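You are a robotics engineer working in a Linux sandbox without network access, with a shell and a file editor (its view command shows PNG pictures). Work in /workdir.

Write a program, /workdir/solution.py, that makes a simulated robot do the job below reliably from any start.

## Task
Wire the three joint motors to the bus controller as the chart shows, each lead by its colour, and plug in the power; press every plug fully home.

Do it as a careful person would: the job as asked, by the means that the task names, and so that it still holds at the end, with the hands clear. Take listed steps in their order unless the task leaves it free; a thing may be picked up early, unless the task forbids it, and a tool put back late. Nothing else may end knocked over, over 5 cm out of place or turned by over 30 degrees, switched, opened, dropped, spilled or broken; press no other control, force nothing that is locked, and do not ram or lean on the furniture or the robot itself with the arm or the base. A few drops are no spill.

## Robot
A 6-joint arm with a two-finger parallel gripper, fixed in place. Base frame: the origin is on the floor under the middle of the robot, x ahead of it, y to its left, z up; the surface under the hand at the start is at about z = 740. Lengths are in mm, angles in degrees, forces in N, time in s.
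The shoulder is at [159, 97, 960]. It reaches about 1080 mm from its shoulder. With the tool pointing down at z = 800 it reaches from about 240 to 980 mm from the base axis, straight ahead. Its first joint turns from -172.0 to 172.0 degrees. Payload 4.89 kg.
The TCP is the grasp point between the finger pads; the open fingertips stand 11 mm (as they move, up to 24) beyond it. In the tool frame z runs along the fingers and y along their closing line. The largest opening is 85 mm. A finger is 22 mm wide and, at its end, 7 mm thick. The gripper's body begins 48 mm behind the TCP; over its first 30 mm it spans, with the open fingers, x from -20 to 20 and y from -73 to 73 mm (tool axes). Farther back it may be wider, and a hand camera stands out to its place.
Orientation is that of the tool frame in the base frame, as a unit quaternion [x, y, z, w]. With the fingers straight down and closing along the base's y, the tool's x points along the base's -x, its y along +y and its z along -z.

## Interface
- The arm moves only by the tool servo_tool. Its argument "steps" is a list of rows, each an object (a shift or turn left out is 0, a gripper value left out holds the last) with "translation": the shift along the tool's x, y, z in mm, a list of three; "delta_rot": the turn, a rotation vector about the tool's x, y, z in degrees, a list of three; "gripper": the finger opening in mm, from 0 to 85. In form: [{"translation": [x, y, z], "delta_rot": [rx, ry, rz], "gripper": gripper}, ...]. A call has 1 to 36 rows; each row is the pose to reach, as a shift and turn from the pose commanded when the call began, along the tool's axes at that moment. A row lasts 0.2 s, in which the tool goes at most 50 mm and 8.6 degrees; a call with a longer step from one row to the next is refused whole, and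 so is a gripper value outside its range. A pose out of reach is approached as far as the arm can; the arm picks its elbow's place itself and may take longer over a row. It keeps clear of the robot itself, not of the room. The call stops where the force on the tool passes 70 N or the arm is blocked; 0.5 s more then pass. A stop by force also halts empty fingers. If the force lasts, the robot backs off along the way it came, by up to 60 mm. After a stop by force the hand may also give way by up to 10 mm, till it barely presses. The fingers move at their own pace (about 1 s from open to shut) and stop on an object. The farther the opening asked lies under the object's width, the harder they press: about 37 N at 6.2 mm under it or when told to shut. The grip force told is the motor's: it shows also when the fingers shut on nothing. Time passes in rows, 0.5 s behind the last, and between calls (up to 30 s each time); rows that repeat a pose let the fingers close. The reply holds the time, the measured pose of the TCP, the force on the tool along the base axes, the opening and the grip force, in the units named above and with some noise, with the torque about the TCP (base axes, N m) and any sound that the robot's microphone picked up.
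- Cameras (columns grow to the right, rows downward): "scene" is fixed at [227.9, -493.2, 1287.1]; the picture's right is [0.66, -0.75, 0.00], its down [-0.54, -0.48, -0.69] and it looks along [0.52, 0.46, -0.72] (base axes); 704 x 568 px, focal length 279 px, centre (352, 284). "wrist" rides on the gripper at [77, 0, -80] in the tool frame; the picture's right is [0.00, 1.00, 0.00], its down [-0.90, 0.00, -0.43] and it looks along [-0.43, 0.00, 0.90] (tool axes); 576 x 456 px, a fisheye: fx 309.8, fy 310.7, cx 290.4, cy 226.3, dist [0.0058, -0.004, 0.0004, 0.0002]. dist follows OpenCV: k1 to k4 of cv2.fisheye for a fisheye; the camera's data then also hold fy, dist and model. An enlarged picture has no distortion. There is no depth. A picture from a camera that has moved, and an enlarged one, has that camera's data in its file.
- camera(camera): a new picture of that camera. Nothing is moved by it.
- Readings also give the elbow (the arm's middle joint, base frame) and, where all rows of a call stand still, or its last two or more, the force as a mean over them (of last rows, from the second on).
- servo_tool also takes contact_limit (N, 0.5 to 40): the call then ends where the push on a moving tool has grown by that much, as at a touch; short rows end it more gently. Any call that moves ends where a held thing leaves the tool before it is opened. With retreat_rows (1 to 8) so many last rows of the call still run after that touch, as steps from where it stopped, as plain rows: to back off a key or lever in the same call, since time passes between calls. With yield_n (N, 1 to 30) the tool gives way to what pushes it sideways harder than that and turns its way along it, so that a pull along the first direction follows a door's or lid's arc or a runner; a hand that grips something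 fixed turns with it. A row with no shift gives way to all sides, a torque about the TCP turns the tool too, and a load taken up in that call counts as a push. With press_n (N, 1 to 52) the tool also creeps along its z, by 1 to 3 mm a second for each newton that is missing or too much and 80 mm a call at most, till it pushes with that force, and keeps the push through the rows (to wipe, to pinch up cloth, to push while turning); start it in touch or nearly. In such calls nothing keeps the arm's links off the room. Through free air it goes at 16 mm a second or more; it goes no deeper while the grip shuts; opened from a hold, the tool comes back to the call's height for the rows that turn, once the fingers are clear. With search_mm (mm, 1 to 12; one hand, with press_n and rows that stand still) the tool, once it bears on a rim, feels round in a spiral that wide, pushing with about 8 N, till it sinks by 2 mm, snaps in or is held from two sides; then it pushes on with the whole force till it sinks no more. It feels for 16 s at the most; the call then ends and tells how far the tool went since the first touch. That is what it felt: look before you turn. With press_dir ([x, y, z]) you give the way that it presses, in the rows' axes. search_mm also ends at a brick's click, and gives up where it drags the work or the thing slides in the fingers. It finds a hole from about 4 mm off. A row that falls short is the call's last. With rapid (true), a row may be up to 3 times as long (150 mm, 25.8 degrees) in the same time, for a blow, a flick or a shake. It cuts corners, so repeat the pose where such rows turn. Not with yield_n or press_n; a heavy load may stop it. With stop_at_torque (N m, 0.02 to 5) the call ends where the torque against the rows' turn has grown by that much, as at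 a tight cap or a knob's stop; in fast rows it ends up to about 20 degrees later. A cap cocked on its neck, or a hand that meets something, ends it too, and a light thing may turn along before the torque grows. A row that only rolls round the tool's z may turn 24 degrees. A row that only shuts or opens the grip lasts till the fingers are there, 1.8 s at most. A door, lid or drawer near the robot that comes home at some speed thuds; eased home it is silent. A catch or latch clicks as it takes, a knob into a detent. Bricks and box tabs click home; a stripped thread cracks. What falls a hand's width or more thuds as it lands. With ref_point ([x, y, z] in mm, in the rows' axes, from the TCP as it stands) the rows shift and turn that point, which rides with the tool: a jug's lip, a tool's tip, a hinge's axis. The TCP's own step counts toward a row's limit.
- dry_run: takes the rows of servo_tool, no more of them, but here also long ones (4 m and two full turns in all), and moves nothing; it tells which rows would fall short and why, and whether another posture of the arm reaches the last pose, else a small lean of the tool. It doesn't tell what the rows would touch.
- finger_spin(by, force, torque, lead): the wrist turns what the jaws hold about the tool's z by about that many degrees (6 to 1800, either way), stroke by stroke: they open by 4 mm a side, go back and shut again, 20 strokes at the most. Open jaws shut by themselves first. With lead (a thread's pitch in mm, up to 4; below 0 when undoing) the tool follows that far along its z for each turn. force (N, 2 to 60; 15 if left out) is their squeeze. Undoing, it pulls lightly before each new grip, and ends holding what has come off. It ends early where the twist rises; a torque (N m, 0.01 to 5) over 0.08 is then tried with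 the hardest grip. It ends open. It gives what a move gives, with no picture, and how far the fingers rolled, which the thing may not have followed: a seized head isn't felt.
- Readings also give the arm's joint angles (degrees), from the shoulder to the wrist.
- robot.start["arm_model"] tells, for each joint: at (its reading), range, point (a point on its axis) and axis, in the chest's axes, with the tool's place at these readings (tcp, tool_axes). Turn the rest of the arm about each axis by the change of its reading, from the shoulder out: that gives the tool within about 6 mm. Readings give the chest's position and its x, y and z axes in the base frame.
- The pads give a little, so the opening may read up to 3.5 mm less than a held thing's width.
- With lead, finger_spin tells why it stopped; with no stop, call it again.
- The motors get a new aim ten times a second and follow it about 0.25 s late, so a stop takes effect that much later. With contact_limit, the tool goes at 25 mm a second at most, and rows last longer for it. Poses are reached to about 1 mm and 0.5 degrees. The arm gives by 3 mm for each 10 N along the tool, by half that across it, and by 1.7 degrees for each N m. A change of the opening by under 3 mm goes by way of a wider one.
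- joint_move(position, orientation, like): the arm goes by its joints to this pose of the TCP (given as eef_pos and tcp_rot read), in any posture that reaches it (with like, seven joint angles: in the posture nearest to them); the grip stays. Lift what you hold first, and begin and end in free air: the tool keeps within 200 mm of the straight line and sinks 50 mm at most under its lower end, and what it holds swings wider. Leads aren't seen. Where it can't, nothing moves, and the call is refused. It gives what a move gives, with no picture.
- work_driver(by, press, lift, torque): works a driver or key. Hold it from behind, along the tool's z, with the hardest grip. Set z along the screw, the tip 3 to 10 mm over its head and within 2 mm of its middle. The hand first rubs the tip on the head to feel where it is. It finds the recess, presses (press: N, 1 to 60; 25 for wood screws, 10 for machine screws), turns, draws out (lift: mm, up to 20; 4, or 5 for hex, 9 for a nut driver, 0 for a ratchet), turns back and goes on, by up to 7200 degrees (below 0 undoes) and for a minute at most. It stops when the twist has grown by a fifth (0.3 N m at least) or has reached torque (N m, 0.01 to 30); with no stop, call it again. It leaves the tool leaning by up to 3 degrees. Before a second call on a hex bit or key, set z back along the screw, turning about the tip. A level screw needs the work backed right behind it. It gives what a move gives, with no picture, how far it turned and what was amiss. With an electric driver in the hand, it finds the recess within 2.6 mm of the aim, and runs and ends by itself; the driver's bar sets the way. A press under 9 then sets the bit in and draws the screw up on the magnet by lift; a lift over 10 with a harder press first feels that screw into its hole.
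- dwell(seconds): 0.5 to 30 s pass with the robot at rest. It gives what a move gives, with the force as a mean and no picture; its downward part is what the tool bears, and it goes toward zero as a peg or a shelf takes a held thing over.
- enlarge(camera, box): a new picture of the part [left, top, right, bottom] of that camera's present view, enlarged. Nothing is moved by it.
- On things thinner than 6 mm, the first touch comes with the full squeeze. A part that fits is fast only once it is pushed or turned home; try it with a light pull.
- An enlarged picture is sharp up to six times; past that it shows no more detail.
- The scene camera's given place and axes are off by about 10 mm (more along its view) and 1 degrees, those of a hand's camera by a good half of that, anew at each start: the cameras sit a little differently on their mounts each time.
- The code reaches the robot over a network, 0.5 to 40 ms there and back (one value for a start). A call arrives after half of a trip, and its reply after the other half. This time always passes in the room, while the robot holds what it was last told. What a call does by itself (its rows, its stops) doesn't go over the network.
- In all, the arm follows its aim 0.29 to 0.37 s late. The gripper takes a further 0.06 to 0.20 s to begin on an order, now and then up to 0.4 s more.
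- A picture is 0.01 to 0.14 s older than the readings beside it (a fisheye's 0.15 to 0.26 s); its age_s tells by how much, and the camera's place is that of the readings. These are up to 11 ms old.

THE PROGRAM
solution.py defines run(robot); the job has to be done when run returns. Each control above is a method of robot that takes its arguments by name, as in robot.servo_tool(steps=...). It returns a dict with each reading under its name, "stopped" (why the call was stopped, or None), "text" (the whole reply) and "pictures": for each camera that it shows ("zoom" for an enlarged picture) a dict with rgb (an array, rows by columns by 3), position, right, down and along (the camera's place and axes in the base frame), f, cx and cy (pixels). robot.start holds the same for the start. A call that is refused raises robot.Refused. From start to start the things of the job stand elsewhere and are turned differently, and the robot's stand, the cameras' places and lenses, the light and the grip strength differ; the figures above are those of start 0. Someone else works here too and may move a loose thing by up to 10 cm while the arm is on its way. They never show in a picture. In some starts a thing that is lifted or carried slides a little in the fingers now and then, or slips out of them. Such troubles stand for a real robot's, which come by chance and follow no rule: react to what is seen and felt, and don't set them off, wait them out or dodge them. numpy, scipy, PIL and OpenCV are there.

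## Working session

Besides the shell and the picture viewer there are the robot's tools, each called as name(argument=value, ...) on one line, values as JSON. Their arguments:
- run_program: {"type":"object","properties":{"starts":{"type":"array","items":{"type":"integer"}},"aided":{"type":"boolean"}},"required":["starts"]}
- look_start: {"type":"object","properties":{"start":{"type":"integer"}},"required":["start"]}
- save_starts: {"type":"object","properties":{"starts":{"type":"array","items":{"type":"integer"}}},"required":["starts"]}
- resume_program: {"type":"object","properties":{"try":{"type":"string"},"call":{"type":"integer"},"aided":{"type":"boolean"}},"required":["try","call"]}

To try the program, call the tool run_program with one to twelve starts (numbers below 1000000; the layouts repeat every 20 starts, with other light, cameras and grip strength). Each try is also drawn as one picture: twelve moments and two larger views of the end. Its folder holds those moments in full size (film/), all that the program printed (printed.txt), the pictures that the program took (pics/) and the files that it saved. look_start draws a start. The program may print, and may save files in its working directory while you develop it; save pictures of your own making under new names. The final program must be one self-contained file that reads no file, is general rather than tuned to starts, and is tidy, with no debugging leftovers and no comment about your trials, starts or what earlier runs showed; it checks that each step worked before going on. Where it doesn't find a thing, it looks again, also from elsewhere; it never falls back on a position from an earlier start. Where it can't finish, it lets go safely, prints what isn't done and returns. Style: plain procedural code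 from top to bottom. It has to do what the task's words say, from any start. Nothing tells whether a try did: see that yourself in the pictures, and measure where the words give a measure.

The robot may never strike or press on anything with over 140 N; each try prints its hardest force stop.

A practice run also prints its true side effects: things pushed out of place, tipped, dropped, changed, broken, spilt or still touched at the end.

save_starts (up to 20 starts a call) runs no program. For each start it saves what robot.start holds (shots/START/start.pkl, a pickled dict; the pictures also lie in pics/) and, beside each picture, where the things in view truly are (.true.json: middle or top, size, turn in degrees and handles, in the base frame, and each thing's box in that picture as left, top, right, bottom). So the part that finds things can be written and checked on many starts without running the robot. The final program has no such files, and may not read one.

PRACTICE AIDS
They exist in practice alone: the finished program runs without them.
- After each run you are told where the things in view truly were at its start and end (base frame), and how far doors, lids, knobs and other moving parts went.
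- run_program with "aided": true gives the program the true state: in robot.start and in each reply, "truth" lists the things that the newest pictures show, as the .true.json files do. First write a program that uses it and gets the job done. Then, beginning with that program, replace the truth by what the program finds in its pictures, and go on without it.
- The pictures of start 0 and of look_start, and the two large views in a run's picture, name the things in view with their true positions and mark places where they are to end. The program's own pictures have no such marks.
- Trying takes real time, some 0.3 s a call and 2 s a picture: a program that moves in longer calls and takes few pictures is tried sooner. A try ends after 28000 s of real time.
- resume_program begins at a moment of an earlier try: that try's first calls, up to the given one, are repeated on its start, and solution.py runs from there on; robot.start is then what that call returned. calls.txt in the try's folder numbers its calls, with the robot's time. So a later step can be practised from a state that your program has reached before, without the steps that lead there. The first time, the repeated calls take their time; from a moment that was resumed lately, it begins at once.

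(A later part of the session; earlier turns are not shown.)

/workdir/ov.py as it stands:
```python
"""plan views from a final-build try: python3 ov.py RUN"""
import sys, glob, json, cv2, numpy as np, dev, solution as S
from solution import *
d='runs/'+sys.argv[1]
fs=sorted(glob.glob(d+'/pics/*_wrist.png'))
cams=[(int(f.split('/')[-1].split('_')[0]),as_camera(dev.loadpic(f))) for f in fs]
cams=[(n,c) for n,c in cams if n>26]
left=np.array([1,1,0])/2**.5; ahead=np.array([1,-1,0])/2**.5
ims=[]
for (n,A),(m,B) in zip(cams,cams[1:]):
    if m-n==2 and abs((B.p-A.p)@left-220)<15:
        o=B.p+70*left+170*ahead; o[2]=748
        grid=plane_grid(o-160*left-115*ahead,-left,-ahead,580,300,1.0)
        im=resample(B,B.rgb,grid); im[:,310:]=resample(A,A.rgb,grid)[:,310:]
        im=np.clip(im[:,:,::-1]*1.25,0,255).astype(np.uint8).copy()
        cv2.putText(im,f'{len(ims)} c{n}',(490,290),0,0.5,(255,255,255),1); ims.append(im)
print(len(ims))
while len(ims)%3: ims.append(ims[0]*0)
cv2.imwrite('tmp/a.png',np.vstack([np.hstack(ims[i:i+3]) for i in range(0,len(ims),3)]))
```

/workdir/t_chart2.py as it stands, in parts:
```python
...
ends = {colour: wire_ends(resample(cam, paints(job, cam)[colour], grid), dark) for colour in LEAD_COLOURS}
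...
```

run_program(starts=[520,521,522,523,524,525,526,527,528,529])

```text
start 520: the program ran to its end; ended at 605 s after 370 calls; force stops 0; side effects: none; picture: runs/036_start520/film.png
truly, at the start (base frame, mm): orange lead middle [475.0, -196.0, 743.0]; orange plug middle [568.0, -228.0, 746.0], turned -136.0 degrees; orange plug middle [505.0, -289.0, 746.0], turned -136.0 degrees; yellow lead middle [361.0, -256.0, 744.0]; yellow plug middle [443.0, -309.0, 746.0], turned -149.0 degrees; yellow plug middle [368.0, -354.0, 747.0], turned -150.0 degrees; green lead middle [380.0, -317.0, 743.0]; green plug middle [438.0, -396.0, 746.0], turned -170.0 degrees; green plug middle [351.0, -412.0, 746.0], turned -170.0 degrees; power lead middle [627.0, -146.0, 749.0]; black plug middle [638.0, -203.0, 746.0], turned -137.0 degrees
truly, at the end (base frame, mm): orange lead middle [488.0, -317.0, 773.0]; orange plug middle [606.0, -310.0, 782.0], turned -135.0 degrees; orange plug middle [482.0, -434.0, 782.0], turned -135.0 degrees; yellow lead middle [445.0, -352.0, 770.0]; yellow plug middle [552.0, -364.0, 782.0], turned -135.0 degrees; yellow plug middle [456.0, -460.0, 782.0], turned -135.0 degrees; green lead middle [412.0, -391.0, 768.0]; green plug middle [526.0, -389.0, 782.0], turned -135.0 degrees; green plug middle [411.0, -505.0, 782.0], turned -135.0 degrees; power lead middle [608.0, -197.0, 760.0]; black plug middle [634.0, -279.0, 782.0], turned -135.0 degrees; wiring chart middle [728.0, -631.0, 873.0], turned -148.0 degrees
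Done: every plug is home.

start 521: the program ran to its end; ended at 780 s after 461 calls; force stops 0; side effects: none; picture: runs/036_start521/film.png
truly, at the start (base frame, mm): orange lead middle [399.0, -334.0, 743.0]; orange plug middle [499.0, -335.0, 746.0], turned -118.0 degrees; orange plug middle [454.0, -417.0, 746.0], turned -118.0 degrees; yellow lead middle [386.0, -323.0, 744.0]; yellow plug middle [470.0, -380.0, 746.0], turned -148.0 degrees; yellow plug middle [395.0, -413.0, 746.0], turned -142.0 degrees; green lead middle [214.0, -527.0, 743.0]; green plug middle [312.0, -533.0, 746.0], turned -120.0 degrees; green plug middle [267.0, -609.0, 746.0], turned -120.0 degrees; power lead middle [538.0, -229.0, 749.0]; black plug middle [529.0, -297.0, 746.0], turned -137.0 degrees
truly, at the end (base frame, mm): orange lead middle [418.0, -388.0, 771.0]; orange plug middle [535.0, -381.0, 781.0], turned -135.0 degrees; orange plug middle [411.0, -505.0, 782.0], turned -135.0 degrees; yellow lead middle [374.0, -423.0, 772.0]; yellow plug middle [481.0, -435.0, 782.0], turned -135.0 degrees; yellow plug middle [385.0, -530.0, 782.0], turned -135.0 degrees; green lead middle [341.0, -462.0, 770.0]; green plug middle [456.0, -460.0, 782.0], turned -135.0 degrees; green plug middle [340.0, -576.0, 782.0], turned -135.0 degrees; power lead middle [539.0, -265.0, 761.0]; black plug middle [564.0, -350.0, 782.0], turned -135.0 degrees; wiring chart middle [577.0, -706.0, 873.0], turned -154.0 degrees
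Done: every plug is home.

start 522: the program ran to its end; ended at 558 s after 356 calls; force stops 0; side effects: none; picture: runs/036_start522/film.png
truly, at the start (base frame, mm): orange lead middle [517.0, -287.0, 743.0]; orange plug middle [596.0, -345.0, 746.0], turned -153.0 degrees; orange plug middle [518.0, -385.0, 746.0], turned -153.0 degrees; yellow lead middle [406.0, -382.0, 743.0]; yellow plug middle [483.0, -442.0, 746.0], turned -155.0 degrees; yellow plug middle [403.0, -480.0, 746.0], turned -155.0 degrees; green lead middle [297.0, -598.0, 743.0]; green plug middle [395.0, -609.0, 746.0], turned -123.0 degrees; green plug middle [347.0, -683.0, 746.0], turned -123.0 degrees; power lead middle [652.0, -271.0, 749.0]; black plug middle [666.0, -343.0, 746.0], turned -141.0 degrees
truly, at the end (base frame, mm): orange lead middle [523.0, -423.0, 773.0]; orange plug middle [641.0, -416.0, 782.0], turned -135.0 degrees; orange plug middle [517.0, -541.0, 782.0], turned -135.0 degrees; yellow lead middle [481.0, -459.0, 767.0]; yellow plug middle [587.0, -470.0, 782.0], turned -135.0 degrees; yellow plug middle [491.0, -566.0, 782.0], turned -135.0 degrees; green lead middle [447.0, -497.0, 770.0]; green plug middle [562.0, -495.0, 782.0], turned -135.0 degrees; green plug middle [446.0, -611.0, 782.0], turned -135.0 degrees; power lead middle [642.0, -304.0, 761.0]; black plug middle [669.0, -385.0, 782.0], turned -135.0 degrees; wiring chart middle [747.0, -652.0, 873.0], turned -140.0 degrees
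Done: every plug is home.

start 523: the program ran to its end; ended at 651 s after 378 calls; force stops 0; side effects: none; picture: runs/036_start523/film.png
truly, at the start (base frame, mm): orange lead middle [604.0, -347.0, 743.0]; orange plug middle [697.0, -377.0, 746.0], turned -135.0 degrees; orange plug middle [635.0, -440.0, 746.0], turned -135.0 degrees; yellow lead middle [444.0, -365.0, 742.0]; yellow plug middle [518.0, -429.0, 746.0], turned -157.0 degrees; yellow plug middle [437.0, -463.0, 746.0], turned -157.0 degrees; green lead middle [271.0, -528.0, 742.0]; green plug middle [369.0, -540.0, 746.0], turned -123.0 degrees; green plug middle [320.0, -613.0, 746.0], turned -123.0 degrees; power lead middle [657.0, -335.0, 753.0]; black plug middle [657.0, -416.0, 746.0], turned -141.0 degrees
truly, at the end (base frame, mm): orange lead middle [524.0, -494.0, 774.0]; orange plug middle [641.0, -487.0, 782.0], turned -135.0 degrees; orange plug middle [517.0, -611.0, 782.0], turned -135.0 degrees; yellow lead middle [481.0, -529.0, 768.0]; yellow plug middle [588.0, -540.0, 782.0], turned -135.0 degrees; yellow plug middle [491.0, -637.0, 782.0], turned -135.0 degrees; green lead middle [447.0, -567.0, 771.0]; green plug middle [562.0, -566.0, 782.0], turned -135.0 degrees; green plug middle [446.0, -682.0, 782.0], turned -135.0 degrees; power lead middle [649.0, -364.0, 762.0]; black plug middle [670.0, -456.0, 782.0], turned -135.0 degrees; wiring chart middle [722.0, -789.0, 873.0], turned -129.0 degrees
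Done: every plug is home.

start 524: the program ran to its end; ended at 691 s after 433 calls; force stops 0; side effects: none; picture: runs/036_start524/film.png
truly, at the start (base frame, mm): orange lead middle [447.0, -352.0, 743.0]; orange plug middle [537.0, -376.0, 746.0], turned -126.0 degrees; orange plug middle [485.0, -447.0, 746.0], turned -126.0 degrees; yellow lead middle [348.0, -349.0, 743.0]; yellow plug middle [425.0, -409.0, 746.0], turned -154.0 degrees; yellow plug middle [347.0, -447.0, 747.0], turned -155.0 degrees; green lead middle [317.0, -457.0, 743.0]; green plug middle [399.0, -511.0, 746.0], turned -149.0 degrees; green plug middle [324.0, -556.0, 746.0], turned -149.0 degrees; power lead middle [567.0, -287.0, 749.0]; black plug middle [575.0, -363.0, 746.0], turned -128.0 degrees
truly, at the end (base frame, mm): orange lead middle [457.0, -420.0, 772.0]; orange plug middle [570.0, -416.0, 782.0], turned -135.0 degrees; orange plug middle [446.0, -541.0, 782.0], turned -135.0 degrees; yellow lead middle [410.0, -459.0, 768.0]; yellow plug middle [517.0, -470.0, 782.0], turned -135.0 degrees; yellow plug middle [421.0, -566.0, 782.0], turned -135.0 degrees; green lead middle [376.0, -496.0, 774.0]; green plug middle [491.0, -495.0, 782.0], turned -135.0 degrees; green plug middle [375.0, -611.0, 782.0], turned -135.0 degrees; power lead middle [574.0, -301.0, 760.0]; black plug middle [599.0, -385.0, 782.0], turned -135.0 degrees; wiring chart middle [704.0, -698.0, 873.0], turned -116.0 degrees
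Done: every plug is home.

start 525: the program ran to its end; ended at 640 s after 385 calls; force stops 0; side effects: none; picture: runs/036_start525/film.png
truly, at the start (base frame, mm): orange lead middle [440.0, -272.0, 743.0]; orange plug middle [536.0, -293.0, 746.0], turned -129.0 degrees; orange plug middle [481.0, -361.0, 746.0], turned -129.0 degrees; yellow lead middle [404.0, -207.0, 744.0]; yellow plug middle [461.0, -288.0, 747.0], turned -171.0 degrees; yellow plug middle [374.0, -300.0, 746.0], turned -171.0 degrees; green lead middle [305.0, -428.0, 743.0]; green plug middle [398.0, -395.0, 746.0], turned -97.0 degrees; green plug middle [388.0, -482.0, 746.0], turned -97.0 degrees; power lead middle [577.0, -185.0, 749.0]; black plug middle [560.0, -250.0, 746.0], turned -142.0 degrees
truly, at the end (base frame, mm): orange lead middle [453.0, -352.0, 774.0]; orange plug middle [570.0, -345.0, 782.0], turned -135.0 degrees; orange plug middle [446.0, -470.0, 782.0], turned -135.0 degrees; yellow lead middle [410.0, -388.0, 771.0]; yellow plug middle [517.0, -399.0, 782.0], turned -135.0 degrees; yellow plug middle [421.0, -495.0, 782.0], turned -135.0 degrees; green lead middle [377.0, -426.0, 770.0]; green plug middle [491.0, -425.0, 782.0], turned -135.0 degrees; green plug middle [375.0, -541.0, 782.0], turned -135.0 degrees; power lead middle [575.0, -229.0, 761.0]; black plug middle [599.0, -314.0, 782.0], turned -135.0 degrees; wiring chart middle [665.0, -676.0, 873.0], turned -143.0 degrees
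Done: every plug is home.

start 526: the program ran to its end; ended at 611 s after 382 calls; force stops 0; side effects: none; picture: runs/036_start526/film.png
truly, at the start (base frame, mm): orange lead middle [485.0, -268.0, 743.0]; orange plug middle [573.0, -310.0, 746.0], turned -142.0 degrees; orange plug middle [504.0, -364.0, 746.0], turned -142.0 degrees; yellow lead middle [358.0, -344.0, 743.0]; yellow plug middle [443.0, -394.0, 746.0], turned -147.0 degrees; yellow plug middle [369.0, -442.0, 746.0], turned -147.0 degrees; green lead middle [285.0, -524.0, 743.0]; green plug middle [383.0, -531.0, 746.0], turned -120.0 degrees; green plug middle [339.0, -607.0, 746.0], turned -120.0 degrees; power lead middle [615.0, -241.0, 749.0]; black plug middle [634.0, -314.0, 746.0], turned -135.0 degrees
truly, at the end (base frame, mm): orange lead middle [489.0, -388.0, 771.0]; orange plug middle [606.0, -380.0, 782.0], turned -135.0 degrees; orange plug middle [481.0, -505.0, 782.0], turned -135.0 degrees; yellow lead middle [446.0, -424.0, 767.0]; yellow plug middle [552.0, -434.0, 782.0], turned -135.0 degrees; yellow plug middle [456.0, -530.0, 782.0], turned -135.0 degrees; green lead middle [412.0, -461.0, 773.0]; green plug middle [527.0, -460.0, 782.0], turned -135.0 degrees; green plug middle [411.0, -576.0, 782.0], turned -135.0 degrees; power lead middle [608.0, -266.0, 759.0]; black plug middle [634.0, -350.0, 782.0], turned -135.0 degrees; wiring chart middle [664.0, -707.0, 873.0], turned -140.0 degrees
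Done: every plug is home.

start 527: the program ran to its end; ended at 572 s after 354 calls; force stops 0; side effects: none; picture: runs/036_start527/film.png
truly, at the start (base frame, mm): orange lead middle [494.0, -314.0, 743.0]; orange plug middle [592.0, -306.0, 746.0], turned -112.0 degrees; orange plug middle [559.0, -387.0, 746.0], turned -112.0 degrees; yellow lead middle [348.0, -474.0, 743.0]; yellow plug middle [445.0, -459.0, 746.0], turned -108.0 degrees; yellow plug middle [418.0, -543.0, 746.0], turned -108.0 degrees; green lead middle [256.0, -605.0, 743.0]; green plug middle [354.0, -593.0, 746.0], turned -109.0 degrees; green plug middle [325.0, -676.0, 746.0], turned -109.0 degrees; power lead middle [625.0, -298.0, 755.0]; black plug middle [647.0, -362.0, 746.0], turned -138.0 degrees
truly, at the end (base frame, mm): orange lead middle [489.0, -458.0, 771.0]; orange plug middle [606.0, -452.0, 782.0], turned -135.0 degrees; orange plug middle [481.0, -576.0, 782.0], turned -135.0 degrees; yellow lead middle [445.0, -494.0, 768.0]; yellow plug middle [552.0, -505.0, 782.0], turned -135.0 degrees; yellow plug middle [456.0, -602.0, 782.0], turned -135.0 degrees; green lead middle [412.0, -532.0, 773.0]; green plug middle [526.0, -531.0, 782.0], turned -135.0 degrees; green plug middle [410.0, -647.0, 782.0], turned -135.0 degrees; power lead middle [607.0, -338.0, 764.0]; black plug middle [634.0, -420.0, 781.0], turned -135.0 degrees; wiring chart middle [706.0, -768.0, 873.0], turned -147.0 degrees
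Done: every plug is home.

start 528: the program ran to its end; ended at 623 s after 374 calls; force stops 0; side effects: none; picture: runs/036_start528/film.png
truly, at the start (base frame, mm): orange lead middle [526.0, -359.0, 743.0]; orange plug middle [622.0, -378.0, 746.0], turned -127.0 degrees; orange plug middle [569.0, -448.0, 746.0], turned -127.0 degrees; yellow lead middle [443.0, -467.0, 743.0]; yellow plug middle [540.0, -484.0, 746.0], turned -126.0 degrees; yellow plug middle [488.0, -555.0, 746.0], turned -126.0 degrees; green lead middle [301.0, -496.0, 742.0]; green plug middle [399.0, -508.0, 746.0], turned -123.0 degrees; green plug middle [351.0, -582.0, 746.0], turned -123.0 degrees; power lead middle [694.0, -289.0, 749.0]; black plug middle [697.0, -352.0, 746.0], turned -141.0 degrees
truly, at the end (base frame, mm): orange lead middle [559.0, -458.0, 772.0]; orange plug middle [677.0, -451.0, 782.0], turned -135.0 degrees; orange plug middle [552.0, -576.0, 782.0], turned -135.0 degrees; yellow lead middle [516.0, -494.0, 768.0]; yellow plug middle [623.0, -505.0, 782.0], turned -135.0 degrees; yellow plug middle [527.0, -601.0, 782.0], turned -135.0 degrees; green lead middle [483.0, -531.0, 773.0]; green plug middle [597.0, -530.0, 782.0], turned -135.0 degrees; green plug middle [482.0, -646.0, 782.0], turned -135.0 degrees; power lead middle [679.0, -338.0, 760.0]; black plug middle [705.0, -420.0, 782.0], turned -135.0 degrees; wiring chart middle [833.0, -719.0, 873.0], turned -129.0 degrees
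Done: every plug is home.

start 529: the program ran to its end; ended at 679 s after 407 calls; force stops 0; side effects: none; picture: runs/036_start529/film.png
truly, at the start (base frame, mm): orange lead middle [458.0, -378.0, 744.0]; orange plug middle [545.0, -416.0, 746.0], turned -142.0 degrees; orange plug middle [481.0, -476.0, 746.0], turned -142.0 degrees; yellow lead middle [426.0, -396.0, 743.0]; yellow plug middle [505.0, -451.0, 746.0], turned -150.0 degrees; yellow plug middle [430.0, -495.0, 746.0], turned -153.0 degrees; green lead middle [310.0, -561.0, 743.0]; green plug middle [408.0, -563.0, 746.0], turned -118.0 degrees; green plug middle [367.0, -641.0, 746.0], turned -118.0 degrees; power lead middle [576.0, -333.0, 749.0]; black plug middle [576.0, -396.0, 746.0], turned -133.0 degrees
truly, at the end (base frame, mm): orange lead middle [453.0, -494.0, 773.0]; orange plug middle [570.0, -487.0, 782.0], turned -135.0 degrees; orange plug middle [446.0, -611.0, 782.0], turned -135.0 degrees; yellow lead middle [410.0, -529.0, 769.0]; yellow plug middle [517.0, -541.0, 782.0], turned -135.0 degrees; yellow plug middle [421.0, -637.0, 782.0], turned -135.0 degrees; green lead middle [377.0, -568.0, 768.0]; green plug middle [491.0, -566.0, 782.0], turned -135.0 degrees; green plug middle [376.0, -682.0, 782.0], turned -135.0 degrees; power lead middle [574.0, -372.0, 760.0]; black plug middle [599.0, -456.0, 781.0], turned -135.0 degrees
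Done: every plug is home.
```

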